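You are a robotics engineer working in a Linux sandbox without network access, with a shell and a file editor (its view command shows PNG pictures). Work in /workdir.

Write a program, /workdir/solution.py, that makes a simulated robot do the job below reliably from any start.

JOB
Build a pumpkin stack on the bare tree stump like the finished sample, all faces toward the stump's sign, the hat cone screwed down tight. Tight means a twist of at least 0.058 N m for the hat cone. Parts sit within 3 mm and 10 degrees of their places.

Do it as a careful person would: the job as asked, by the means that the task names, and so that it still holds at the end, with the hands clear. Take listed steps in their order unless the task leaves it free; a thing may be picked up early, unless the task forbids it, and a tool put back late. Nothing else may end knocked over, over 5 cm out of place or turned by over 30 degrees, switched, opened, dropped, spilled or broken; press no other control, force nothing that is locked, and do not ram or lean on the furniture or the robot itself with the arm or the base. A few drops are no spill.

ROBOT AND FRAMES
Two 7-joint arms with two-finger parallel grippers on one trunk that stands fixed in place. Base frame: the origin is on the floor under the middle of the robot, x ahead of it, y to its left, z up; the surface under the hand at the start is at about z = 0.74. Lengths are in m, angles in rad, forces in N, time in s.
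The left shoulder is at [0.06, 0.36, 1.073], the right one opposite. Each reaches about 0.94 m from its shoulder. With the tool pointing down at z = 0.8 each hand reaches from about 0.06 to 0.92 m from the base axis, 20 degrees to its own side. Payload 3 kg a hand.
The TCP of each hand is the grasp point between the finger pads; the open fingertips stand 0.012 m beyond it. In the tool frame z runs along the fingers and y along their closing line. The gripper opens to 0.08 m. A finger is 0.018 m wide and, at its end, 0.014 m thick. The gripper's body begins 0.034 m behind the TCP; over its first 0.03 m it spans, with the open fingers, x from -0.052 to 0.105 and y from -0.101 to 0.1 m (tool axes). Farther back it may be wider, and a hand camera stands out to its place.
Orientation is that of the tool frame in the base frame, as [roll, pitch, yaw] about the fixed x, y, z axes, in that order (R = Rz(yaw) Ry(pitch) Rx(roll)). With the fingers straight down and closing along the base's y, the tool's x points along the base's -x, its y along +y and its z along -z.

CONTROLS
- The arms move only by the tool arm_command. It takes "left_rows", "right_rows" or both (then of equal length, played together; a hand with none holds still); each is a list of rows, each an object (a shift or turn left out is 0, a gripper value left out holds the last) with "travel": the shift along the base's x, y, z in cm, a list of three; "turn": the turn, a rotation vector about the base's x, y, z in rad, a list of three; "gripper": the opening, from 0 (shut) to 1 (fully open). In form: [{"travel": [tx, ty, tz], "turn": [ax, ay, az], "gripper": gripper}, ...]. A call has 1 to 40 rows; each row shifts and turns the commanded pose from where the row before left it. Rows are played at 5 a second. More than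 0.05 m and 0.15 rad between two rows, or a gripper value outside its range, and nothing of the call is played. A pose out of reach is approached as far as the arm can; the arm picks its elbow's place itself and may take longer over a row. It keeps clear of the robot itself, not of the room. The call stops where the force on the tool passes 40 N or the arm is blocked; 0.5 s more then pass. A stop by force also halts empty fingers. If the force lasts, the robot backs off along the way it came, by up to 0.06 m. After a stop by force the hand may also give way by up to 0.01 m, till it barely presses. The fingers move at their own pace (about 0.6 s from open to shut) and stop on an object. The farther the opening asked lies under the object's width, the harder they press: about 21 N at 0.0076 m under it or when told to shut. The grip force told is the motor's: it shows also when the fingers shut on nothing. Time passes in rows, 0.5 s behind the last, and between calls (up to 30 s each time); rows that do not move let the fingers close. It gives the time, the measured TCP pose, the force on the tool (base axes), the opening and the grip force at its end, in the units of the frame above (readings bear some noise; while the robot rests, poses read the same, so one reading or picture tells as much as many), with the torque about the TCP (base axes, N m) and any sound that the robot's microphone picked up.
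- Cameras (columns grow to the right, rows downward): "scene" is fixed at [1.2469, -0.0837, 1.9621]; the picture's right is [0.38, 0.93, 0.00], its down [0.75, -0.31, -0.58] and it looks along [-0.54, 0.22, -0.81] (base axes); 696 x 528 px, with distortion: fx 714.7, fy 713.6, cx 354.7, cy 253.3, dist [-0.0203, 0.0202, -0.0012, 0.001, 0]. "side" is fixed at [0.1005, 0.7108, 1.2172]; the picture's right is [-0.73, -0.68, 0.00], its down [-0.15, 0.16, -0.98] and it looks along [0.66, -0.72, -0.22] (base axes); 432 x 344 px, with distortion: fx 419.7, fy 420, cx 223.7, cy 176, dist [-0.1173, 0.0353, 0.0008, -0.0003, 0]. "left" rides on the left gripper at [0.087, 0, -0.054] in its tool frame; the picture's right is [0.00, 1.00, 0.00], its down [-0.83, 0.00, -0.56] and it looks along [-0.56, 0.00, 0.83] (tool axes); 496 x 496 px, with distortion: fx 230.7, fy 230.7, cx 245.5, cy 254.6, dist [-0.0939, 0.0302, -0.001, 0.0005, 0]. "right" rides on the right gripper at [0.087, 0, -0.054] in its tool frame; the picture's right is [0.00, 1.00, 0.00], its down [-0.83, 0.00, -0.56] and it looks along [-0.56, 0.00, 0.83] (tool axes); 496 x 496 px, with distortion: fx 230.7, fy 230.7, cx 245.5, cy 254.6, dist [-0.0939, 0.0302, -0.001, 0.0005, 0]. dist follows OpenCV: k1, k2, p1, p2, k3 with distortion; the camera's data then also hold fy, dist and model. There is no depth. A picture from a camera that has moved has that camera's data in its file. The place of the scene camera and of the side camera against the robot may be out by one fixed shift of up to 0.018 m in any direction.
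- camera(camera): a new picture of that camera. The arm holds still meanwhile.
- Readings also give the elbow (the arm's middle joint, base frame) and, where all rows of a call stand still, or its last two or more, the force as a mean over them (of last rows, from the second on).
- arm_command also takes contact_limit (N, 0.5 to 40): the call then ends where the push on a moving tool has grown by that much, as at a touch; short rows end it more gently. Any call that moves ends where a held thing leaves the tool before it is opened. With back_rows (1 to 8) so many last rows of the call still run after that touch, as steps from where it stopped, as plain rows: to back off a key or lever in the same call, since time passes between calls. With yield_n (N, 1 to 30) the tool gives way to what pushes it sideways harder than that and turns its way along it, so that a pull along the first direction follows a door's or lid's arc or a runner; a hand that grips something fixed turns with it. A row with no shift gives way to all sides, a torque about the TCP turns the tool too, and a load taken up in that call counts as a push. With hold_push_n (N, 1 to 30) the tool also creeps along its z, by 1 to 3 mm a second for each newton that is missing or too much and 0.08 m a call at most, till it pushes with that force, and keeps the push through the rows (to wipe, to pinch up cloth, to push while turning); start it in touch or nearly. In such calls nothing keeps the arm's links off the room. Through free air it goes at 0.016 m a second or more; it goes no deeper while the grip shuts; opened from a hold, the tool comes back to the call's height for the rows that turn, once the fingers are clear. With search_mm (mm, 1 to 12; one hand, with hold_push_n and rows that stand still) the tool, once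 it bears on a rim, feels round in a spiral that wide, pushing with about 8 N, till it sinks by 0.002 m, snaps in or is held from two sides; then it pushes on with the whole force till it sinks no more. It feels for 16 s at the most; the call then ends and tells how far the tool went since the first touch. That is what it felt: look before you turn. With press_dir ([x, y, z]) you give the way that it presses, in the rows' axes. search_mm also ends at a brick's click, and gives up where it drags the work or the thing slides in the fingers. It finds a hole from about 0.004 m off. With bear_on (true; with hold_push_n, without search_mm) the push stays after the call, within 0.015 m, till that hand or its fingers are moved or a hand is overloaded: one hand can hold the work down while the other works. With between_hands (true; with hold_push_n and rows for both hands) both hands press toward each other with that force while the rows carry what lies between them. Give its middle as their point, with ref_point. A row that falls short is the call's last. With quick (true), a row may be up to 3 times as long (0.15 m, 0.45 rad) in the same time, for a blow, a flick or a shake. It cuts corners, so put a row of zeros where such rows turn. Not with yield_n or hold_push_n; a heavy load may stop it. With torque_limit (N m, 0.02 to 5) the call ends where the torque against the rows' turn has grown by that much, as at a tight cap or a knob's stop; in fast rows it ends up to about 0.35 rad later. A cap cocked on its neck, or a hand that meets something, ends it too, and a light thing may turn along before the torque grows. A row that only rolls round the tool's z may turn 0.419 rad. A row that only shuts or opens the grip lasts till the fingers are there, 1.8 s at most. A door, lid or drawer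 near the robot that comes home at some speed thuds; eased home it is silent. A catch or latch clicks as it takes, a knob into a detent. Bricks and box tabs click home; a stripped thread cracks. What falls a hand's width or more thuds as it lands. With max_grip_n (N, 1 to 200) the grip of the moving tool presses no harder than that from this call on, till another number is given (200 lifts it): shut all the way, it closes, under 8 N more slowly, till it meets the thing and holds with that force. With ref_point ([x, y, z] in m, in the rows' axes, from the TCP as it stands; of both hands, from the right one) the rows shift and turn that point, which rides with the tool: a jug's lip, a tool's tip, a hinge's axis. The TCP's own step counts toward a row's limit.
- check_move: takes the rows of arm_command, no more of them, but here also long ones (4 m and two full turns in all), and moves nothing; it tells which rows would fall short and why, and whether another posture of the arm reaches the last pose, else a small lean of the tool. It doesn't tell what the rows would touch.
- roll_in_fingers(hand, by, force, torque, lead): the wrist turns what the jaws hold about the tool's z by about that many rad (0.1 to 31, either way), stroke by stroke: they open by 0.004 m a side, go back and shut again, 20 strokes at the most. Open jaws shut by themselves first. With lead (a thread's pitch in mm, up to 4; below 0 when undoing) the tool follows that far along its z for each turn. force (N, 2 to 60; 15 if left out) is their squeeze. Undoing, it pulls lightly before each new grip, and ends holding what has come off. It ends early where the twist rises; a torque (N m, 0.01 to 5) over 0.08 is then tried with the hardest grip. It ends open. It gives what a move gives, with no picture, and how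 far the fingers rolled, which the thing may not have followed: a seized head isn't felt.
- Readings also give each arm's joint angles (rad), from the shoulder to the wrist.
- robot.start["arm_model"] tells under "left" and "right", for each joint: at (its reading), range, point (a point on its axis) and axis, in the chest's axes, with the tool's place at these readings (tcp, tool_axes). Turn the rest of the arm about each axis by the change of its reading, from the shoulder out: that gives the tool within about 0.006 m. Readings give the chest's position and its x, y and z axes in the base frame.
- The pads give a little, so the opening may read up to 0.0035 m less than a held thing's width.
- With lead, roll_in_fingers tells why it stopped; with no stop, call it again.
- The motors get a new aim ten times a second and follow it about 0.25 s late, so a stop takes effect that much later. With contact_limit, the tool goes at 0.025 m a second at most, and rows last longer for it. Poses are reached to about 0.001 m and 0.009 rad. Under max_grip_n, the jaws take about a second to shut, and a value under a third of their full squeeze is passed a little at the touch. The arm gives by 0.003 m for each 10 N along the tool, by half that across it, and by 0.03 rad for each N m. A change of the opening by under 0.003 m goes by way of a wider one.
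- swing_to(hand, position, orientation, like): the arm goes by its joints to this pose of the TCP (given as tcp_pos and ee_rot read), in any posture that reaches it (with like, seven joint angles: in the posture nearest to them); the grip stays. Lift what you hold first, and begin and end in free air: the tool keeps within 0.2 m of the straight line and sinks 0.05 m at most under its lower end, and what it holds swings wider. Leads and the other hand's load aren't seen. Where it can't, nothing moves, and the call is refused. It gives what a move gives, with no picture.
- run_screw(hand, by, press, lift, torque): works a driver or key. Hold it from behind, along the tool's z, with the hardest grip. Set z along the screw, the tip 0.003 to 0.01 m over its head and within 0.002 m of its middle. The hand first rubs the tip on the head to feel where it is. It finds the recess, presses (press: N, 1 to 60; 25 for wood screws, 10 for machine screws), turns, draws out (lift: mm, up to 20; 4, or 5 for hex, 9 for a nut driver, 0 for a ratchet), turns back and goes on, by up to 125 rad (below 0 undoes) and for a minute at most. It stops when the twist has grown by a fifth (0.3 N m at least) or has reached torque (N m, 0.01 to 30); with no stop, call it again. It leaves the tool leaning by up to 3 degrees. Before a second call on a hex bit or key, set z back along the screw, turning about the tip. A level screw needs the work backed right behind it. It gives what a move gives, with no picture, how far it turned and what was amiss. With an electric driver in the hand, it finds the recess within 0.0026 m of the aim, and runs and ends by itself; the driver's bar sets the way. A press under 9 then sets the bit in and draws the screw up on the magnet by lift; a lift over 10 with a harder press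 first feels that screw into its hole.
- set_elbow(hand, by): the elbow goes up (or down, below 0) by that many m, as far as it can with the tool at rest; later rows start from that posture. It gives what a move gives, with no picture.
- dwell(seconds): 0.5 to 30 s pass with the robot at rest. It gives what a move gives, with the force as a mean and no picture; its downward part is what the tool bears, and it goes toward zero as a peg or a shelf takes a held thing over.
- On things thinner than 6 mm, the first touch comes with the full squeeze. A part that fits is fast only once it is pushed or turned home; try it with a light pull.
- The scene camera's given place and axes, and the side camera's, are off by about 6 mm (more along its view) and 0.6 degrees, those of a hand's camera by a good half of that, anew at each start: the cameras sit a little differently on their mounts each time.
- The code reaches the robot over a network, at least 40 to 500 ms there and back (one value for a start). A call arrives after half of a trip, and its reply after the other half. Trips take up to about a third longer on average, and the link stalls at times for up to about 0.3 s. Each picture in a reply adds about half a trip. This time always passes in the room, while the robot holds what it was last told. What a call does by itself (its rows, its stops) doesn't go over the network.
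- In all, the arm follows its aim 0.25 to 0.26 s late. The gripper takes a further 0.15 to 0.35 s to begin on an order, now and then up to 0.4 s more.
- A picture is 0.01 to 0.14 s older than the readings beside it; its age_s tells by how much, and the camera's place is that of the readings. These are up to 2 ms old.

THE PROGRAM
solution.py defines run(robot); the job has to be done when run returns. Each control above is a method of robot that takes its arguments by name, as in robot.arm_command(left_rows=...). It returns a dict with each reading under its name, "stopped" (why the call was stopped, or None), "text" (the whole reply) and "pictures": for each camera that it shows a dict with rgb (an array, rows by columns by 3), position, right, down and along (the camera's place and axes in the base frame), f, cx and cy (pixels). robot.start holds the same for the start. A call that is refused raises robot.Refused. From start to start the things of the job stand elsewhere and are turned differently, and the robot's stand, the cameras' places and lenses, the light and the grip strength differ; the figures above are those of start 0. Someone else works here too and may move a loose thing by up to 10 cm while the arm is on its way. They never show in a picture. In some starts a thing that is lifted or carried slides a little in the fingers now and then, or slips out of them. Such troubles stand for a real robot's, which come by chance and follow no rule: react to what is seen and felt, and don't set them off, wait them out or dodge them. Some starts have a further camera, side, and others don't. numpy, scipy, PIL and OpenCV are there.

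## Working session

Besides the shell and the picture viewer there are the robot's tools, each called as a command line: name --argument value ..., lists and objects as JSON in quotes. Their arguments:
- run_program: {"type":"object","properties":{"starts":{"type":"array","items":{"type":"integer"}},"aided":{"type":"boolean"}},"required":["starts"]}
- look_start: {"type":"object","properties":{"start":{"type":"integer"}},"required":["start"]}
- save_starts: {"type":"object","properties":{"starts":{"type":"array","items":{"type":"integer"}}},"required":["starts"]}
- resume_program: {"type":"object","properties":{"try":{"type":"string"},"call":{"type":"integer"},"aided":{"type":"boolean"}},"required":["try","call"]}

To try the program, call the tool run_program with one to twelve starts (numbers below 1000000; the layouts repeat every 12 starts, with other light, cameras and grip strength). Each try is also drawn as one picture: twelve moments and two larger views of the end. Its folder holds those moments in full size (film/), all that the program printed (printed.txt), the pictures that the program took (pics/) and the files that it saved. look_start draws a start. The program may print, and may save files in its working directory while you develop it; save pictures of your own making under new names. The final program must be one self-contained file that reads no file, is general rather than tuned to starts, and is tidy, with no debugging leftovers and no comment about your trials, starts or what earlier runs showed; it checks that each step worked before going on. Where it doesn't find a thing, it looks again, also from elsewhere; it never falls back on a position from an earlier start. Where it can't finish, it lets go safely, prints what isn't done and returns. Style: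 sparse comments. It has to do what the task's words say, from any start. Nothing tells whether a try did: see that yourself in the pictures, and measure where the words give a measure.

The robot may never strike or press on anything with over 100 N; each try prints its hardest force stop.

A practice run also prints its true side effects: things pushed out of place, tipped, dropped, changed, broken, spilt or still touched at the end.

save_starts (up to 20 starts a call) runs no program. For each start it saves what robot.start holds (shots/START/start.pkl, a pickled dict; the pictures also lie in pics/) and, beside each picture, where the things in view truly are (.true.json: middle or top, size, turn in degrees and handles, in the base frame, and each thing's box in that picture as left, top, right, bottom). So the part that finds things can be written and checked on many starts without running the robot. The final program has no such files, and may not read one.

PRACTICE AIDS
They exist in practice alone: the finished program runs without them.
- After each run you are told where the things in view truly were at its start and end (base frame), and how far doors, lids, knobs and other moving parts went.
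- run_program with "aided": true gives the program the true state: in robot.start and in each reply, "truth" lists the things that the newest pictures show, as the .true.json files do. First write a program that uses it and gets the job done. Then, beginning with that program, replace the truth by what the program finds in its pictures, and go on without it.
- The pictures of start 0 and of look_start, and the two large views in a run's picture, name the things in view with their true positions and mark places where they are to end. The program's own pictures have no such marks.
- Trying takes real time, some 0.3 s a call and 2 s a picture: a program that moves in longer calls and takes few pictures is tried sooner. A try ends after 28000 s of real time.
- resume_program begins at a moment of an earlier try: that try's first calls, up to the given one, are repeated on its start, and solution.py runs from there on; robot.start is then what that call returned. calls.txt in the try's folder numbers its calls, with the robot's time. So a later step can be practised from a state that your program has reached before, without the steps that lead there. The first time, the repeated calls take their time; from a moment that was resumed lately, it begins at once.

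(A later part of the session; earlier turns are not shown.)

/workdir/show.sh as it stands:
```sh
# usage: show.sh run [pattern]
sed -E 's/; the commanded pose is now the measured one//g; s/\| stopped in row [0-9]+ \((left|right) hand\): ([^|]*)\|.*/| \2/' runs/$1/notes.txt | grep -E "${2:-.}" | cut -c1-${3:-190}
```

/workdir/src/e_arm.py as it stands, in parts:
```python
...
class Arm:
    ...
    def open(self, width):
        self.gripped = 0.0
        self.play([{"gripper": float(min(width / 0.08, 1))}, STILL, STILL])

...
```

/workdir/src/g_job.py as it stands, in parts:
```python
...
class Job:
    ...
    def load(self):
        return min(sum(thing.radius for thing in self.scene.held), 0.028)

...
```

```bash
cd /workdir && bash show.sh 012_start27 . 170 | head -230
```

```text
[0 0s] survey
[8 18s]      find_sample True
[8 18s]     cal [ -0.8  -0.4   0.1 -10.    6.4  -4. ] [ 0.636  -0.3492  0.8803]
[8 18s] place orange pumpkin
[8 18s]      stump err [0.6 0.2 0.3] yaw -0.7 tilt 0/0 True v3
[8 18s]      orange err [0.7 1.6 0.3] yaw 0.2 tilt 0/0 True v3
[8 18s]      stump err [0.6 0.2 0.3] yaw -0.6 tilt 0/0 True v3
[8 18s] pick orange pumpkin [ 0.5727 -0.2184  0.9023  3.1416  0.    ]
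[10 25s]   look [ 0.57 -0.22  1.13  3.14  0.  ] 
[13 35s]   look [ 0.57 -0.22  0.95  3.14  0.  ] 
[13 35s]      orange err [-0.2  1.1  0.3] yaw -1.0 tilt 0/0 True v5
[13 35s]     cal [-0.1  0.1  0.8 -8.3  4.7 -4.8] [ 0.634  -0.3492  0.8803]
[17 41s]      settle True [ 0.3 -0.   0.3  0.4  3. ]
[18 43s] thread orange pumpkin
[18 43s]      stump err [0.6 0.4 0.3] yaw 0.5 tilt 0/0 True v5
[21 52s]   look [ 0.57 -0.36  1.09  3.27  0.  ] orange err [0.8 0.6 0.7] yaw -0.8 tilt 0/0 True v0 w 0.0542 hold [ 0.0001 -0.      0.0225] 
[21 52s]      in_hand [0.3 1.2 0.1] [-0.   1.8 -2. ] orange err [0.4 1.7 0.6] yaw 1.1 tilt 0/0 True v0
[21 52s]      stump err [0.5 0.6 0.3] yaw 0.5 tilt 0/0 True v6
[25 56s]      settle True [ 0.4 -0.2  1.  -4.6  7. ]
[26 59s]   call {'contact_limit': 3} z 1.0467 F [0.9, 0.0, 0.4] M 0.01 | the force on the tool changed by as much as was asked; the commanded pose now lies on the row's l
[27 66s]   call {'hold_push_n': 4, 'search_mm': 3} z 1.0038 F [0.4, -0.2, 0.7] M 0.02 | it sank and bears again, or is held from two sides 
[29 67s]   look [ 0.57 -0.36  1.    3.27  0.01] orange err [0.5 0.1 0.3] yaw -0.8 tilt 0/1 True v0 w 0.0542 hold [ 0.0001 -0.      0.0225] s
[31 71s] let_go
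[31 71s] inspect orange pumpkin 0.003
[33 75s]   look [ 0.4  -0.38  1.13  3.58  0.02] 
[35 80s]   look [ 0.4  -0.38  1.03  3.58  0.02] 
[35 80s]      stump err [0.8 0.5 0.3] yaw -0.4 tilt 0/0 True v3
[35 80s]      seat orange -0.6 paint 0.97
[35 80s] place green pumpkin
[35 80s]      stump err [0.7 0.6 0.3] yaw -0.4 tilt 0/0 True v3
[35 80s]      green err [0.7 1.1 0.3] yaw -91.2 tilt 0/0 False v9
[37 87s]   look [ 0.72 -0.14  1.13  6.58  0.05] 
[39 92s]   look [ 0.72 -0.14  1.05  6.58  0.05] 
[39 92s]      green err [0.7 0.9 0.3] yaw -0.7 tilt 0/0 True v11
[39 92s]      stump err [0.8 0.5 0.3] yaw -0.4 tilt 0/0 True v5
[39 92s] pick green pumpkin [ 0.6527 -0.2561  0.8993  3.0543  0.    ]
[42 101s]   look [ 0.65 -0.26  1.13  3.05  0.  ] 
[45 111s]   look [ 0.65 -0.26  0.95  3.05  0.  ] g
[45 111s] SETBACK the green pumpkin is not where it was
[45 111s] recover green pumpkin
[48 116s]   look [ 0.59 -0.35  1.21  3.26  0.25] 
[48 116s]      stump err [0.5 0.4 0.3] yaw -0.6 tilt 0/0 True v8
[48 116s]      green err [0.6 1.5 0.3] yaw -90.7 tilt 0/0 False v2
[50 121s]   look [ 0.45 -0.09  1.13  2.83 -0.  ] 
[52 127s]   look [ 0.45 -0.09  1.03  2.83 -0.  ] 
[52 127s]      green err [0.6 1.5 0.3] yaw -90.6 tilt 0/0 False v4
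[54 134s]   look [ 0.6  -0.18  1.13  6.18 -0.13] 
[57 144s]   look [ 0.6  -0.18  0.95  6.18 -0.13] 
[57 144s]      green err [0.6 1.3 0.3] yaw -0.1 tilt 0/0 True v6
[57 144s]      stump err [0.3 0.  0.3] yaw -0.7 tilt 0/0 True v12
[57 144s] pick green pumpkin [ 0.5646 -0.2117  0.8993  6.8068  0.    ]
[60 149s]   look [ 0.56 -0.21  1.13  6.81  0.  ] 
[63 159s]   look [ 0.56 -0.21  0.95  6.81  0.  ] 
[63 159s]      green err [0.6 0.2 0.3] yaw -0.6 tilt 0/0 True v8
[63 159s]     cal [-0.9  0.2  0.7 -8.7  6.2 -5.4] [ 0.634  -0.3492  0.8809]
[67 166s]      settle True [ 0.1  0.8  0.1 -6.6 -7. ]
[68 167s] thread green pumpkin
[68 167s]      stump err [0.7 0.5 0.9] yaw 0.5 tilt 0/0 True v14
[72 181s]   look [ 0.57 -0.36  1.08  2.91 -0.01] green err [0.  0.4 0.5] yaw 0.1 tilt 0/0 True v0 w 0.0464 hold [-0.0003  0.0001  0.0191] 
[72 181s]      in_hand [ 0.7  0.6 -0.1] [-0.   2.  -0.9] green err [-0.6  1.1  0.6] yaw 1.0 tilt 0/0 True v0
[72 181s]      stump err [0.5 0.1 0.9] yaw -0.0 tilt 0/0 True v15
[76 185s]      settle True [ 0.3 -0.   0.1  0.6  7. ]
[79 191s]   look [ 0.57 -0.36  1.01  2.89 -0.  ] green err [-0.5  0.3  0.5] yaw -0.0 tilt 0/0 True v0 w 0.0464 hold [-0.0003  0.0001  0.0191] s
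[81 196s] let_go
[81 196s] inspect green pumpkin 0.003
[84 201s]   look [ 0.42 -0.41  1.11  3.15  0.05] 
[84 201s]      stump err [0.9 0.2 0.9] yaw -0.0 tilt 0/0 True v2
[84 201s]      seat green -0.4 paint 0.98
[84 201s] place purple pumpkin
[84 201s]      stump err [0.9 0.2 0.9] yaw -0.0 tilt 0/0 True v2
[84 201s]      purple err [0.2 0.5 1.2] yaw -0.3 tilt 0/0 True v19
[84 201s]      stump err [0.9 0.2 0.9] yaw -0.0 tilt 0/0 True v2
[84 201s] pick purple pumpkin [ 0.4662 -0.3915  0.8984  2.7925  0.    ]
[87 205s]   look [ 0.47 -0.39  1.13  2.79  0.  ] 
[90 215s]   look [ 0.47 -0.39  0.95  2.79  0.  ] 
[90 215s]      purple err [0.2 0.5 1.2] yaw -0.2 tilt 0/0 True v21
[90 215s]     cal [-0.8 -0.   0.5 -9.1  5.8 -5.3] [ 0.634  -0.3492  0.8811]
[94 222s]      settle True [ 0.1  0.  -0.6 -3.5 -0. ]
[95 224s] thread purple pumpkin
[95 224s]      stump err [0.8 0.2 1.1] yaw -0.1 tilt 0/0 True v4
[98 232s]   look [ 0.57 -0.36  1.08  3.54 -0.01] purple err [-0.2 -0.3  0.8] yaw -1.0 tilt 0/0 True v0 w 0.0385 hold [-0.0002 -0.0001  0.0168] 
[98 232s]      in_hand [-0.4  0.7 -0.3] [-0.   0.1 -0.8] purple err [-0.2  0.6  1.1] yaw -0.3 tilt 0/0 True v0
[98 232s]      stump err [0.7 0.2 1.1] yaw -0.2 tilt 0/0 True v5
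[102 237s]      settle True [-0.9 -0.2  0.1  2.8  0. ]
[105 242s]   look [ 0.57 -0.36  1.01  3.53 -0.01] purple err [ 0.5 -0.1  0.2] yaw -1.0 tilt 0/0 True v0 w 0.0385 hold [-0.0002 -0.0001  0.0168] s
[107 246s] let_go
[107 246s] inspect purple pumpkin 0.003
[110 252s]   look [ 0.49 -0.37  1.12  3.5  -0.11] 
[110 252s]      stump err [0.7 0.4 1.1] yaw -0.8 tilt 0/0 True v2
[110 252s]      seat purple 0.0 paint 0.73
[110 252s] place hat brim
[110 252s]      stump err [0.7 0.3 1.1] yaw -0.8 tilt 0/0 True v2
[110 252s]      brim err [0.3 0.1 1.1] yaw -0.8 tilt 0/0 True v22
[110 252s]      stump err [0.7 0.4 1.1] yaw -0.8 tilt 0/0 True v2
[110 252s] pick hat brim [ 0.5563 -0.4769  0.8996  4.7997  0.    ]
[113 258s]   look [ 0.56 -0.48  1.13  4.8   0.  ] 
[116 268s]   look [ 0.56 -0.48  0.95  4.8   0.  ] 
[116 268s]      brim err [ 0.5 -0.   1.1] yaw -0.8 tilt 0/0 True v24
[116 268s]     cal [-0.9  0.3  0.6 -8.   5.9 -5.6] [ 0.634  -0.3492  0.881 ]
[120 274s]      settle True [ 0.7 -0.2  0.7 -0.5  0. ]
[121 277s] thread hat brim
[121 277s]      stump err [0.9 0.4 1. ] yaw -1.0 tilt 0/0 True v4
[124 286s]   look [ 0.57 -0.36  1.08  4.85  0.  ] brim err [-0.1  0.3  1. ] yaw -0.0 tilt 0/0 True v0 w 0.0276 hold [-0.0002  0.0001  0.0194] 
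[124 286s]      in_hand [-0.4  0.3  0.2] [-0.  -0.6 -0.3] brim err [-0.5  0.6  0.7] yaw 0.2 tilt 0/0 True v0
[124 286s]      stump err [0.8 0.4 1. ] yaw -1.0 tilt 0/0 True v5
[128 290s]      settle True [ 0.4  0.4 -0.5  7.9 -5. ]
[129 293s]   call {'contact_limit': 3} z 1.0334 F [-0.5, 0.1, 1.5] M 0.01 | the force on the tool changed by as much as was asked; the commanded pose now lies on the row'
[131 294s]   look [ 0.57 -0.36  1.03  4.86 -0.01] brim err [0.1 0.9 1. ] yaw -0.5 tilt 0/0 True v0 w 0.0276 hold [-0.0002  0.0001  0.0194] s
[133 298s] let_go
[133 298s] inspect hat brim 0.003
[135 303s]   look [ 0.37 -0.38  1.14  3.56 -0.04] 
[135 303s]      stump err [0.5 0.3 1. ] yaw 0.0 tilt 0/0 True v2
[135 303s]      seat brim 0.3 paint 0.97
[135 303s] place hat cone
[135 303s]      stump err [0.5 0.3 1. ] yaw 0.0 tilt 0/0 True v2
[135 303s]      cone err [-0.2 -0.   1. ] yaw -11.0 tilt 0/0 True v22
[135 303s]      stump err [0.5 0.3 1. ] yaw 0.0 tilt 0/0 True v2
[135 303s] pick hat cone [ 0.6998 -0.415   0.899   2.0944  0.    ]
[137 309s]   look [ 0.7  -0.42  1.13  2.09  0.  ] 
[140 319s]   look [ 0.7  -0.42  0.95  2.09  0.  ] 
[140 319s]      cone err [-0.1  0.1  1. ] yaw -11.0 tilt 0/0 True v24
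[140 319s]     cal [-1.2  0.3  0.5 -8.5  6.9 -5.4] [ 0.634  -0.3492  0.8814]
[144 325s]      settle True [-0.3  0.3 -0.2  1.6  2. ]
[145 327s] thread hat cone
[145 327s]      stump err [0.5 0.2 1.4] yaw -0.3 tilt 0/0 True v3
[148 336s]   look [ 0.57 -0.36  1.08  2.22 -0.01] cone err [-0.1  0.6  1.1] yaw -10.3 tilt 0/0 True v0 w 0.0276 hold [-0.0001  0.      0.0179] 
[148 336s]      in_hand [ 0.8  0.3 -1.1] [-0.  -0.6  0.5] cone err [-0.3  1.4  2.2] yaw -10.8 tilt 0/0 True v0
[148 336s]      stump err [0.5 0.1 1.4] yaw -0.1 tilt 0/0 True v4
[152 340s]      settle True [-0.2  0.7  0.6 -3.4  3. ]
[153 342s]   call {'contact_limit': 3} z 1.05 F [0.5, 1.0, -0.2] M -0.02 | the force on the tool changed by as much as was asked; the commanded pose now lies on the row's
[154 343s]   call {'contact_limit': 4} z 1.05 F [0.3, 0.8, 0.4] M 0.01 | the force on the tool changed by as much as was asked; the commanded pose now lies on the row's l
[155 343s]   look [ 0.57 -0.36  1.05  2.22 -0.  ] cone err [-0.8  1.   1.1] yaw -10.3 tilt 0/0 True v0 w 0.027 hold [-0.0001  0.      0.0179] s
[157 347s] let_go
[157 347s] inspect hat cone 0.0075
[159 350s]   look [ 0.46 -0.41  1.18  2.59 -0.15] 
[159 350s]      stump err [-0.2  0.3  1.4] yaw -0.2 tilt 0/0 True v2
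[159 350s]      seat cone 3.7 paint 1.0
[159 350s] screw
[162 362s]   look [ 0.57 -0.36  1.1   6.54  0.  ] 
[162 362s]      stump err [-0.1  0.4  1.4] yaw -0.1 tilt 0/0 True v3
[168 367s]      twist -0.008 375
[174 372s]      twist -0.005 375
[178 377s]      settle True [-0.6  0.6  0.9 -0.8 -2. ]
[180 387s]   call {'torque_limit': 0.116, 'hold_push_n': 12} z 1.0503 F [-3.1, -2.0, 11.4] M 0.01 | None |  []
[187 403s]      settle True [ 0.7 -0.3 -2.9  2.2  2. ]
[189 413s]   call {'torque_limit': 0.116, 'hold_push_n': 12} z 1.0464 F [-1.8, 0.8, 12.0] M 0.03 | None |  []
[196 428s]      settle True [-0.1  0.8 -2.6  1.2 -5. ]
[198 438s]   call {'torque_limit': 0.116, 'hold_push_n': 12} z 1.0455 F [-3.2, -1.1, 13.3] M -0.04 | None |  []
[205 453s]      settle True [-0.3 -1.1 -2.9 -1.8  0. ]
[207 463s]   call {'torque_limit': 0.116, 'hold_push_n': 12} z 1.0449 F [-3.9, 0.0, 11.4] M 0.03 | None |  []
[214 479s]      settle True [-0.  -0.7 -4.1  1.2 -5. ]
[216 488s]   call {'torque_limit': 0.116, 'hold_push_n': 12} z 1.0427 F [-0.8, -0.7, 0.9] M -0.01 | the torque grew by the amount asked 
[216 488s] tighten [ 0.5659 -0.3626  1.051   1.309   0.    ] -0.006666666666666666
[217 490s]   call {'bear_on': True, 'hold_push_n': 12} z 1.0426 F [-3.2, -1.1, 12.5] M -0.01 | None |  []
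[224 496s]      twist -0.015 122
[231 502s]      twist 0.01 119
[238 507s]      twist 0.017 115
[245 513s]      twist 0.038 112
[252 519s]      twist 0.053 108
[259 525s]      twist 0.05 105
[266 531s]      twist 0.072 102
[273 537s]      twist 0.073 98
[280 543s]      twist 0.073 95
[287 548s]      twist 0.093 91
[294 554s]      twist 0.148 88
[300 559s]      twist 0.047 88
[307 565s]      twist 0.178 84
[313 570s]      twist 0.072 84
[314 571s]   call {'torque_limit': 0.116, 'hold_push_n': 12} z 1.0425 F [1.1, -0.3, 0.2] M 0.01 | the torque grew by the amount asked 
[314 571s] tighten [ 0.5659 -0.3626  1.051   1.309   0.    ] -0.006666666666666666
[315 573s]   call {'bear_on': True, 'hold_push_n': 12} z 1.0425 F [-3.1, -1.2, 12.1] M -0.01 | None |  []
[322 579s]      twist 0.138 81
[328 584s]      twist 0.058 81
[335 590s]      twist 0.085 78
[342 596s]      twist 0.123 74
[348 601s]      twist 0.067 74
[355 616s]      settle True [-0.2 -0.5 -3.8  9.2 -7. ]
[357 619s]   call {'torque_limit': 0.116, 'hold_push_n': 12} z 1.0432 F [0.1, -0.8, 1.4] M 0.06 | the torque grew by the amount asked 
[357 619s] tighten [ 0.5659 -0.3626  1.051   1.309   0.    ] -0.006666666666666666
[358 621s]   call {'bear_on': True, 'hold_push_n': 12} z 1.0432 F [-5.0, -0.1, 12.6] M -0.02 | None |  []
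[365 627s]      twist 0.078 361
[372 633s]      twist 0.042 357
[379 639s]      twist 0.037 354
[386 644s]      twist 0.182 350
[392 649s]      twist 0.075 350
[399 655s]      twist 0.135 347
[405 660s]      twist 0.055 347
[412 666s]      twist 0.1 344
[419 672s]      twist 0.133 340
[425 677s]      twist 0.02 340
[432 683s]      twist 0.103 337
[439 688s]      twist 0.077 333
[446 694s]      twist 0.085 330
[453 700s]      twist 0.07 326
[460 706s]      twist 0.098 323
[461 707s]   call {'torque_limit': 0.116, 'hold_push_n': 12} z 1.0425 F [-1.9, 0.1, 1.3] M 0.03 | the torque grew by the amount asked 
[461 707s] tighten [ 0.5659 -0.3626  1.051   1.309   0.    ] -0.006666666666666666
[462 709s]   call {'bear_on': True, 'hold_push_n': 12} z 1.0426 F [-5.7, -1.0, 11.5] M 0.02 | None |  []
[469 715s]      twist 0.058 320
[476 721s]      twist 0.082 316
[483 727s]      twist 0.093 313
[490 733s]      twist 0.043 309
[497 738s]      twist 0.077 306
[504 745s]      twist 0.088 302
[511 750s]      twist 0.088 299
[518 756s]      twist 0.085 295
[525 762s]      twist 0.132 292
[531 767s]      twist 0.055 292
[538 773s]      twist 0.05 289
[545 779s]      twist 0.175 285
[551 784s]      twist 0.073 285
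[558 790s]      twist 0.088 282
[559 790s]   call {'torque_limit': 0.116, 'hold_push_n': 12} z 1.0426 F [0.9, -2.5, 2.0] M -0.01 | the torque grew by the amount asked 
[559 790s] tighten [ 0.5659 -0.3626  1.051   1.309   0.    ] -0.006666666666666666
[560 793s]   call {'bear_on': True, 'hold_push_n': 12} z 1.0425 F [-1.7, -4.0, 11.0] M 0.0 | None |  []
[567 798s]      twist 0.027 278
[574 804s]      twist 0.078 275
[581 810s]      twist 0.077 271
[588 816s]      twist 0.098 268
[595 822s]      twist 0.12 265
[601 827s]      twist 0.075 265
[608 833s]      twist 0.145 261
[614 838s]      twist 0.123 261
[615 840s] inspect hat cone
[617 843s]   look [ 0.49 -0.35  1.17  3.84 -0.02] s
[617 843s]      stump err [0.6 0.1 1.4] yaw 102.9 tilt 0/0 True v1
[617 843s]      seat cone -0.3 paint 1.0
[617 843s] withdraw
```

```bash
cd /workdir && cat calls.py; python - <<'E'
import pickle,numpy as np
L=pickle.load(open('runs/012_start27/log.pkl','rb'))
for e in L[215:232]+L[280:316]:
    r=e['r']; print(e['n'],{a:b for a,b in e['kw'].items() if 'rows' not in a and a!='press_dir'},len(e['kw'].get('right_rows',[])),r['right_tcp_pos'],round(np.degrees(r['right_ee_rot'][2]),1),r['right_force'],r['right_moment'],r['right_width'],r['right_grasp_force'])
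E
```

```text
import pickle,sys,numpy as np
np.set_printoptions(suppress=True,precision=4,linewidth=200)
L=pickle.load(open(f'runs/{sys.argv[1]}/log.pkl','rb')); side=[e for e in L if 'state' in e][0]['kw']['camera']
for e in L[int(sys.argv[2])-1:int(sys.argv[3])]:
    r=e['r']
    if e['k']=='camera': print(e['n'],'pic',[(x['name'][-12:],x['centre'],x['yaw'],x['tilt']) for x in r.get('truth',[]) if len(sys.argv)>4 and any(w in x['name'] for w in sys.argv[4:])]); continue
    rows=e['kw'].get(side+'_rows',[])
    print(e['n'],r['clock'],len(rows),(10*np.sum([x.get('travel',[0,0,0]) for x in rows],0)).round(1),np.sum([x.get('turn',[0,0,0]) for x in rows],0).round(3),[round(x['gripper'],2) for x in rows if 'gripper' in x][:2],[k[:6] for k in e['kw'] if 'rows' not in k],r[side+'_tcp_pos'],r[side+'_ee_rot'],r[side+'_width'],r[side+'_force'],r[side+'_moment'][2],(r['stopped'] or '')[:25])
216 {'torque_limit': 0.116, 'hold_push_n': 12} 39 [0.5667, -0.3636, 1.0427] 125.6 [-0.8, -0.7, 0.9] [0.02, -0.02, -0.01] 0.0272 45.0
217 {'bear_on': True, 'hold_push_n': 12} 8 [0.5668, -0.3636, 1.0426] 125.6 [-3.2, -1.1, 12.5] [0.01, 0.11, -0.01] 0.0272 44.8
218 {} 2 [0.567, -0.3635, 1.0427] 122.3 [-5.1, -1.8, 12.4] [-0.02, 0.19, 0.11] 0.0272 44.6
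219 {} 1 [0.567, -0.3634, 1.0427] 122.2 [-5.4, -0.5, 12.8] [-0.07, 0.13, -0.01] 0.0272 44.7
220 {} 1 [0.567, -0.3634, 1.0427] 122.2 [-6.0, -1.3, 12.8] [0.03, 0.14, -0.06] 0.0272 45.0
221 {} 1 [0.5671, -0.3634, 1.0427] 122.2 [-4.8, -1.6, 11.0] [0.02, 0.12, -0.01] 0.0272 44.8
222 {} 1 [0.5669, -0.3634, 1.0426] 122.2 [-2.7, -1.0, 11.2] [-0.07, 0.2, 0.01] 0.0272 45.0
223 {} 1 [0.5669, -0.3634, 1.0426] 122.2 [-3.4, -1.4, 11.7] [-0.01, 0.13, 0.0] 0.0272 45.0
224 {} 1 [0.567, -0.3634, 1.0427] 122.2 [-2.6, -1.8, 12.2] [-0.05, 0.11, -0.02] 0.0272 44.5
225 {} 2 [0.567, -0.3634, 1.0426] 119.2 [-3.0, -2.7, 12.9] [-0.01, 0.16, 0.09] 0.0272 45.2
226 {} 1 [0.567, -0.3634, 1.0426] 119.1 [-4.1, -0.6, 11.7] [0.12, 0.07, 0.01] 0.0272 44.7
227 {} 1 [0.567, -0.3634, 1.0427] 119.0 [-3.9, -2.6, 12.8] [0.05, 0.06, 0.04] 0.0272 45.0
228 {} 1 [0.567, -0.3634, 1.0427] 119.0 [-4.2, -2.6, 11.3] [0.11, -0.01, -0.01] 0.0272 45.2
229 {} 1 [0.5672, -0.3633, 1.0427] 118.9 [-3.8, -1.3, 12.2] [0.13, 0.0, -0.01] 0.0272 45.0
230 {} 1 [0.5672, -0.3634, 1.0428] 118.9 [-3.6, -0.5, 12.6] [0.17, -0.08, 0.02] 0.0272 45.3
231 {} 1 [0.5672, -0.3634, 1.0428] 118.9 [-4.0, -3.2, 11.4] [0.19, -0.06, 0.01] 0.0272 45.1
232 {} 2 [0.5673, -0.3624, 1.0428] 115.6 [-4.3, -0.2, 11.5] [0.04, -0.01, 0.03] 0.0272 45.5
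281 {} 2 [0.5677, -0.3624, 1.0424] 92.1 [0.7, -0.4, 11.4] [0.03, 0.16, 0.28] 0.0272 44.6
282 {} 1 [0.5677, -0.3624, 1.0424] 91.9 [0.1, -0.7, 12.6] [0.08, 0.31, 0.18] 0.0272 45.5
283 {} 1 [0.5677, -0.3624, 1.0424] 91.8 [-0.7, -0.3, 11.6] [0.03, 0.19, 0.06] 0.0272 45.0
284 {} 1 [0.5677, -0.3624, 1.0424] 91.7 [-0.8, -0.6, 11.3] [0.03, 0.2, 0.14] 0.0272 45.1
285 {} 1 [0.5677, -0.3624, 1.0424] 91.7 [-0.5, -0.2, 11.4] [-0.02, 0.13, 0.09] 0.0272 44.5
286 {} 1 [0.5677, -0.3624, 1.0424] 91.6 [-1.1, -0.3, 10.8] [0.02, 0.16, 0.05] 0.0272 45.1
287 {} 1 [0.5677, -0.3624, 1.0424] 91.6 [-1.0, -1.2, 11.5] [0.0, 0.15, 0.04] 0.0272 44.6
288 {} 2 [0.5677, -0.3623, 1.0423] 88.6 [-0.4, 1.1, 10.8] [0.03, -0.13, 0.33] 0.0272 44.8
289 {} 1 [0.5677, -0.3624, 1.0424] 88.4 [-2.0, 1.4, 11.1] [0.04, -0.05, 0.29] 0.0272 45.6
290 {} 1 [0.5677, -0.3623, 1.0424] 88.3 [-0.8, 1.8, 11.4] [0.03, -0.11, 0.2] 0.0272 44.8
291 {} 1 [0.5677, -0.3624, 1.0424] 88.2 [0.0, 1.8, 11.2] [0.07, -0.01, 0.12] 0.0272 44.9
292 {} 1 [0.5677, -0.3624, 1.0424] 88.1 [-1.0, 1.9, 11.1] [0.15, 0.02, 0.13] 0.0272 45.2
293 {} 1 [0.5677, -0.3624, 1.0424] 88.1 [-0.8, 1.6, 11.6] [0.09, -0.01, 0.09] 0.0272 45.1
294 {} 1 [0.5678, -0.3624, 1.0424] 88.1 [-0.6, 2.0, 9.9] [0.05, -0.01, 0.06] 0.0272 45.0
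295 {} 1 [0.5678, -0.3624, 1.0424] 88.1 [-1.6, 1.0, 11.4] [0.08, -0.05, 0.05] 0.0272 45.1
296 {} 1 [0.5678, -0.3624, 1.0424] 88.1 [-1.0, 1.8, 10.5] [0.08, -0.05, 0.05] 0.0272 44.8
297 {} 1 [0.5678, -0.3624, 1.0424] 88.0 [-1.0, 1.1, 11.3] [0.09, -0.03, 0.07] 0.0272 44.7
298 {} 1 [0.5678, -0.3624, 1.0424] 88.0 [-0.6, 2.2, 11.1] [0.07, -0.02, 0.05] 0.0272 44.8
299 {} 1 [0.5678, -0.3624, 1.0424] 88.0 [-0.3, 1.5, 10.7] [0.02, -0.02, 0.04] 0.0272 44.9
300 {} 1 [0.5678, -0.3624, 1.0424] 88.0 [-0.9, 0.9, 11.6] [0.01, -0.08, 0.02] 0.0272 45.1
301 {} 2 [0.5678, -0.3624, 1.0424] 85.6 [-1.0, 1.4, 11.7] [0.03, -0.05, 0.42] 0.0272 45.4
302 {} 1 [0.5678, -0.3624, 1.0424] 85.3 [-0.5, 1.8, 11.1] [0.02, -0.13, 0.26] 0.0272 45.1
303 {} 1 [0.5679, -0.3624, 1.0424] 85.1 [-0.4, 1.9, 10.9] [0.07, -0.05, 0.26] 0.0272 45.0
304 {} 1 [0.5678, -0.3624, 1.0424] 84.9 [-1.6, 1.5, 10.3] [0.05, -0.02, 0.2] 0.0272 44.5
305 {} 1 [0.5679, -0.3624, 1.0424] 84.9 [-0.4, 1.7, 11.0] [0.12, 0.04, 0.15] 0.0272 45.0
306 {} 1 [0.5679, -0.3624, 1.0424] 84.7 [0.2, 1.4, 10.8] [0.14, 0.07, 0.12] 0.0272 45.0
307 {} 1 [0.5679, -0.3624, 1.0424] 84.7 [-0.6, 0.8, 10.9] [0.05, 0.03, 0.08] 0.0272 45.4
308 {} 1 [0.5679, -0.3624, 1.0424] 84.7 [-0.8, 1.2, 12.4] [0.01, 0.03, 0.09] 0.0272 44.8
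309 {} 1 [0.5679, -0.3624, 1.0424] 84.7 [0.3, 1.3, 10.7] [0.09, 0.01, 0.1] 0.0272 45.0
310 {} 1 [0.5679, -0.3624, 1.0424] 84.7 [1.2, 0.7, 10.3] [0.02, -0.01, 0.06] 0.0272 45.3
311 {} 1 [0.5679, -0.3624, 1.0424] 84.7 [-0.3, 1.9, 11.9] [0.09, 0.08, 0.07] 0.0272 44.6
312 {} 1 [0.5679, -0.3621, 1.0424] 84.7 [-0.9, 1.1, 10.3] [0.12, 0.07, 0.03] 0.0272 44.9
313 {} 1 [0.5679, -0.3621, 1.0425] 84.7 [-0.5, 1.5, 10.6] [0.13, 0.01, 0.08] 0.0272 44.6
314 {'torque_limit': 0.116, 'hold_push_n': 12} 3 [0.5681, -0.3622, 1.0425] 84.5 [1.1, -0.3, 0.2] [-0.03, -0.03, 0.01] 0.0272 45.1
315 {'bear_on': True, 'hold_push_n': 12} 8 [0.5682, -0.3622, 1.0425] 84.5 [-3.1, -1.2, 12.1] [-0.02, 0.18, -0.01] 0.0272 45.0
316 {} 2 [0.5684, -0.3617, 1.0425] 82.0 [-2.3, -0.5, 12.0] [-0.08, 0.11, 0.36] 0.0272 45.0
```

```bash
cd /workdir && ls runs | tr '\n' ' '; ls dev; cat dev/x_t*.py 2>/dev/null | head -80
```

```text
002_start3 003_start3 004_start3 005_start3 006_start0 006_start1 006_start10 006_start11 006_start2 006_start3 006_start4 006_start5 006_start6 006_start7 006_start8 006_start9 007_start0 007_start3 007_start8 008_start0 008_start1 008_start10 008_start11 008_start2 008_start3 008_start4 008_start5 008_start6 008_start7 008_start8 008_start9 009_start2 010_start2 011_start14 011_start15 011_start16 011_start17 011_start19 011_start23 012_start24 012_start25 012_start26 012_start27 012_start28 012_start29 012_start30 012_start31 012_start32 012_start33 012_start34 012_start35 a.png
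b.png
c.png
col.py
common.py
data.py
ed.py
head.py
lib.py
motion.py
mounts008.pkl
o.png
o5.txt
proto.py
proto2.py
skins.pkl
t1.py
t2.py
t3.py
t4.py
t5.py
t6.py
t7.py
t8.py
t9.py
tt.pkl
v1.py
v2.py
v3.py
wrist.py
x_drop.py
```

```bash
cd /workdir && cat > dev/tw.py <<'E'
import pickle,numpy as np,sys
for s in sys.argv[2:]:
    L=pickle.load(open(f'/workdir/runs/{s}/log.pkl','rb')); side=[e for e in L if 'state' in e][0]['kw']['camera']
    print('==',s); n=0; on=False; line=''
    for e in L:
        if e['k']!='arm_command': on=False; continue
        r=e['r']; rows=e['kw'].get(side+'_rows')
        if not rows: continue
        if 'torque_limit' in e['kw'] or 'bear_on' in e['kw']:
            if line: print(line); line=''
            if r['stopped']: print('  stop',round(np.degrees(r[side+'_ee_rot'][2])),r[side+'_tcp_pos'][2],r[side+'_grasp_force'],r['text'][:20])
            on='bear_on' in e['kw']; continue
        if any('gripper' in x for x in rows): on=False
        if on:
            if len(rows)>1:
                if line: print(line)
                n+=1; line=''
                if n>int(sys.argv[1]): break
                line=f"{e['n']} {np.degrees(r[side+'_ee_rot'][2]):.0f} Fz {r[side+'_force'][2]}:"
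            line+=f" {r[side+'_moment'][2]*100:3.0f}"
    if line: print(line)
E
python dev/tw.py 14 012_start27 012_start28 012_start34 012_start35 012_start26 012_start31
```

```text
== 012_start27
  stop 126 1.0427 45.0 clock: 487.6
left_tc
218 122 Fz 12.4:  11  -1  -6  -1   1   0  -2
225 119 Fz 12.9:   9   1   4  -1  -1   2   1
232 116 Fz 11.5:   3   3   4   4   2   2  -5
239 112 Fz 11.1:   9   6   1   1   5   8   2
246 109 Fz 10.6:  18   4  11   9  -3   5   6
253 106 Fz 11.6:  14   9   5   4   4   3   5
260 102 Fz 10.7:  19   9  12  11   6   4   1
267 99 Fz 9.8:  20  11  13   5   6   7   2
274 96 Fz 9.4:  24  12  11   8   5   5   3
281 92 Fz 11.4:  28  18   6  14   9   5   4
288 89 Fz 10.8:  33  29  20  12  13   9   6   5   5   7   5   4   2
301 86 Fz 11.7:  42  26  26  20  15  12   8   9  10   6   7   3   8
  stop 85 1.0425 45.1 clock: 571.0
left_tc
316 82 Fz 12.0:  36  23  19  15  11  10   5   7   6   6   3   8   5
329 78 Fz 12.2:  16  12  12  11   5   3   8
== 012_start28
  stop 14 1.0426 43.2 clock: 475.9
left_tc
214 10 Fz 11.6:   7   9   2   2   0   1   3
221 7 Fz 13.6:  15   9   1  -1   2   3   4
228 3 Fz 12.9:  20   7   5   5   2   3   1
235 0 Fz 11.7:  16   7   4  -1   0  -2   4
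242 -3 Fz 11.4:  16   9   7   1   4   4  -2
249 -7 Fz 13.3:  22  18  10   3   2   5   5
256 -10 Fz 11.0:  28  18  14   5  12   2   7
263 -14 Fz 11.3:  29  25  13  13   6   5   6
270 -17 Fz 11.2:  15  11  11   1   9   8   3
277 -21 Fz 11.3:  33  24  21  21  10   7   5   3   5   4   5   7   7
290 -24 Fz 12.5:  25  18  14  11   9   5   6
297 -28 Fz 11.1:  12   8  11   6  10   7   6
  stop -28 1.0426 42.7 clock: 554.2
left_tc
306 -31 Fz 12.1:  45  25   9  19  14  15  13  11   9   8   5   5   4
319 -34 Fz 11.2:  42  40  28  23  15   9  12  11   9   6  11   8   5
  stop -103 1.0424 41.8 clock: 595.7
left_tc
== 012_start34
  stop 131 1.0434 31.7 clock: 584.8
left_tc
223 128 Fz 11.8:   6   5   4   3   0   2   0
230 125 Fz 10.9:  15   7   6   5   1   1   1
237 121 Fz 9.8:  17   5  10   4   4   2   5
244 118 Fz 9.7:  18   7   9   6   3   3  -1
251 115 Fz 9.9:  16  12   6   5   6  10   2
258 111 Fz 9.4:  23  17  13   3   5   4   5
265 108 Fz 9.6:  30  17  12  12   7   4   8
272 104 Fz 9.4:  31  22  16  13   8   6   5   8   8   5   3   4   2
285 101 Fz 10.5:  32  21  10  11  13   5   8   6   7   7   6   5   5
298 98 Fz 11.3:  29  18  18   9   9   8   4
305 94 Fz 12.6:  21  12   9   5   5   5   8
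312 91 Fz 12.0:  40  25  18  10  11   8   4   5   5   5   1   6   4
  stop 89 1.0426 32.4 clock: 687.8
left_tc
327 87 Fz 13.3:  30  18  13  10   8   4   3
334 83 Fz 11.7:  22  16   8   2   3   0   6
== 012_start35
  stop 133 1.0435 43.9 clock: 607.6
left_tc
243 130 Fz 10.5:   9   2  -1   2   2   1  -1
250 127 Fz 11.9:  10   4   3   5   3  -3  -4
257 123 Fz 13.5:  10   5   2   5   0  -1   4
264 120 Fz 12.2:  12   7   3  -1   4   4   0
271 117 Fz 10.5:  17   8   5   2  -1   2  -1
278 113 Fz 10.2:  19  13   7   5   5   3   0
285 110 Fz 9.7:  21  19   9   9   7   6   4
292 106 Fz 9.2:  22  12  12   5   5   1   5
299 103 Fz 8.9:  13  11  10  10   3   3   0
306 100 Fz 8.1:  24  15  12   6   3   5   8
313 96 Fz 8.0:  25  14   8   6   2   6   7
320 93 Fz 7.7:  23  19  17   5   7   4   4
  stop 93 1.0428 40.6 clock: 679.2
left_tc
329 89 Fz 11.1:  19  10  10  10   5   3   5
336 86 Fz 9.8:  32  19  13  19  15  14  12   6   9   3   4   7   1
== 012_start26
  stop 125 1.0424 29.9 clock: 508.9
left_tc
211 122 Fz 13.1:   6   5   7   0   6   3   5
218 119 Fz 9.7:  12   7   6   4   4   1   3
225 115 Fz 11.5:  20  16  10   6   4   1   2
232 112 Fz 10.8:  11  15  10   6   4   2  -1
239 109 Fz 12.1:  28  24   9  -3   3   6   5
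246 105 Fz 12.5:  21  20  22  11   6   1   5
253 102 Fz 12.6:  25   9  14  15   4  11   7
260 98 Fz 13.1:  26  16  13  11   3   1   4
267 95 Fz 14.4:  29  24   7  10  14   7   6
274 91 Fz 14.6:  18  15  11  10   8   8   8
281 88 Fz 12.8:  19  11   6   8   6   4  11
288 84 Fz 11.7:  17  18   2   0  -3   2   0
  stop 84 1.0427 28.7 clock: 585.9
left_tc
297 80 Fz 11.6:   8   2   4   3  -1  -2   0
304 77 Fz 9.7:  10   7   4  -1  -2   0  -5
== 012_start31
  stop 19 1.0427 41.2 clock: 550.3
left_tc
212 16 Fz 12.9:   5   7   0   0   3   2  -3
219 12 Fz 11.0:  17   4   1   4   2   1   2
226 9 Fz 10.3:  10   9   3   4  -1  -4   1
233 6 Fz 13.6:  17   6   6   4   5   9   0
240 2 Fz 12.9:  17  10   4   8   1   2   4
247 -1 Fz 10.4:  28  14   8   7   8   4   5
254 -4 Fz 10.4:  26  16   8   4   7   5   5
261 -8 Fz 10.0:  30  22  10  13   7   6   3
268 -11 Fz 11.3:  38  27  18  11   6   9   4   7   5   5   8   1   0
281 -15 Fz 10.5:  34  23  17  13   8  12   7   6   5   1   4   3   6
294 -18 Fz 10.1:  40  32  16  14  11  12   7   6   6   6   4   7   3
307 -22 Fz 10.2:  42  29  20  14  15  10   6   8   8   5   7   2   9
  stop -22 1.0425 40.6 clock: 674.7
left_tc
322 -25 Fz 10.2:  37  21  24  14   9  14   4   8   8   2   5   3   3
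335 -29 Fz 9.9:  23  17  12   8   6   7   5
```

```bash
cd /workdir && for r in 009_start2 010_start2; do ls runs/$r; head -c 3500 runs/$r/printed.txt; echo; cat runs/$r/notes.txt 2>/dev/null | cut -c1-150 | head -70; done
```

```text
calls.txt
film
film.png
printed.txt
solution.py
124.9 1.0461 0.0 0.02 0.0279  
124.9 1.0461 -0.2 -0.02 0.0476  
124.9 1.0461 -0.5 -0.02 0.0476  
124.9 1.0461 1.0 0.02 0.0276  
124.9 1.0461 13.0 -0.01 0.0276  
126.2 1.0461 12.9 -0.03 0.0276  
127.7 1.0461 13.7 -0.05 0.0276  
128.9 1.0461 12.1 -0.04 0.0276  
130.4 1.0461 13.1 -0.04 0.0276  
131.9 1.0461 12.6 0.0 0.0276  
133.2 1.0461 13.2 0.02 0.0276  
134.7 1.0461 12.8 0.02 0.0276  
136.1 1.0461 13.8 0.01 0.0276  
137.6 1.0461 12.8 0.05 0.0276  
138.9 1.0461 13.2 -0.02 0.0276  
140.4 1.0461 12.8 0.01 0.0275  
141.9 1.0461 13.4 0.01 0.0275  
143.4 1.0462 10.9 0.0 0.0275  
144.7 1.0461 9.5 0.01 0.0275  
fwd
143.7 1.0461 11.0 0.02 0.0275  
142.3 1.0461 10.6 -0.02 0.0275  
140.7 1.0461 10.8 0.01 0.0275  
139.3 1.0462 10.3 -0.01 0.0275  
137.6 1.0462 12.9 0.02 0.0275  
136.5 1.0462 13.0 0.04 0.0275  
135.1 1.0461 12.8 0.04 0.0275  
133.4 1.0461 12.7 0.04 0.0275  
132.0 1.0461 13.1 0.02 0.0275  
130.8 1.0461 11.8 0.02 0.0275  
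129.4 1.0461 13.2 0.07 0.0275  
127.8 1.0461 12.4 0.05 0.0275  
126.4 1.0461 13.1 0.03 0.0275  
124.8 1.0461 13.2 0.02 0.0275  
123.7 1.0461 12.5 0.06 0.0275  
122.2 1.0461 11.8 0.07 0.0275  

calls.txt
film
film.png
pics
printed.txt
solution.py
[('stump', -119.0), (' cone', 173.0)]
[0.01, -0.01, -0.03, -0.01, 0.0, 0.0]
124.9 13.0 0.005   | 121.4 14.0 0.033   | 118.2 15.1 0.05   | 114.6 14.9 0.048   | 111.5 12.5 0.087   | 108.3 15.2 0.09   | 104.6 14.4 0.132   | 101.2 12.8 0.133   | 98.0 13.2 0.158   | 94.7 13.5 0.172   | 91.3 13.1 0.202   | 87.8 12.5 0.173   | 84.5 15.1 0.157   | 80.5 13.5 0.115   | 77.1 12.6 0.093   | [('stump', -121.0), (' cone', 138.0)]
77.3 12.7 -0.135   | 78.3 10.3 -0.135   | 79.3 11.8 -0.185   | 80.6 13.0 -0.152   | 81.6 12.3 -0.138   | 83.1 11.8 -0.142   | 84.2 12.6 -0.09   | 85.1 14.6 -0.123   | [('stump', -120.0), (' cone', 144.0)]
89.9 11.8 -0.12   | 94.5 12.4 -0.083   | 99.5 12.5 -0.057   | 103.7 12.8 -0.037   | 108.3 12.2 -0.028   | 113.2 12.0 -0.03   | 117.9 12.1 -0.03   | 122.3 12.3 -0.027   | 126.9 11.5 -0.01   | 131.4 12.5 -0.007   | [('stump', -119.0), (' cone', -169.0)]
```

```bash
cd /workdir && sed -n 1,60p runs/010_start2/solution.py | tail -30 | cut -c1-200; for s in 24 25 26 27 28 29 30 31 32 33 34 35; do echo -n "$s: "; grep -A4 "] screw" runs/012_start$s/notes.txt | grep twist | awk '{printf "%s ", $4}'; echo; done
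```

```text
import numpy as np
def run(robot):
    side='right'
    S={'travel':[0,0,0]}
    def cmd(rows,**k): return robot.arm_command(**{side+'_rows':rows},**k)
    def go(rows,n=5,**k):
        r=cmd(rows,**k)
        m=[r[side+'_moment'][2]]+[cmd([S])[side+'_moment'][2] for _ in range(n)]
        print(round(np.degrees(r[side+'_ee_rot'][2]),1),r[side+'_force'][2],round(np.mean(m),3),(r['stopped'] or '')[30:60],r.get('sound',''),end=' | ')
        return r
    def tr():
        t=robot.camera(camera='scene')['truth']; print([(x['name'][-5:],x['yaw']) for x in t if 'cone' in x['name'] or 'stump' in x['name']])
    tr()
    print([robot.dwell(seconds=4)[side+'_moment'][2] for _ in range(6)])
    go([S]*8,hold_push_n=14,press_dir=[0,0,-1],bear_on=True)
    for k in range(14): go([{'turn':[0,0,-0.06]}]+[S]*2)
    tr()
    for k in range(8): go([{'turn':[0,0,0.02]}]+[S]*2)
    tr()
    for k in range(10): go([{'turn':[0,0,0.08]}]+[S]*2)
    tr()
24: 0.013 0.003 
25: -0.002 0.005 
26: 0.0 -0.002 
27: -0.008 -0.005 
28: 0.003 0.002 
29: 0.015 0.008 
30: 0.002 -0.025 
31: 0.005 0.01 
32: -0.008 -0.008 -0.008 0.01 0.007 -0.005 0.002 0.003 -0.003 0.003 -0.005 -0.008 -0.002 -0.01 -0.005 0.002 0.002 0.013 0.007 -0.013 0.0 -0.002 -0.008 -0.012 0.008 -0.008 
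33: 0.01 -0.008 
34: -0.003 -0.005 
35: 0.005 0.007 
```

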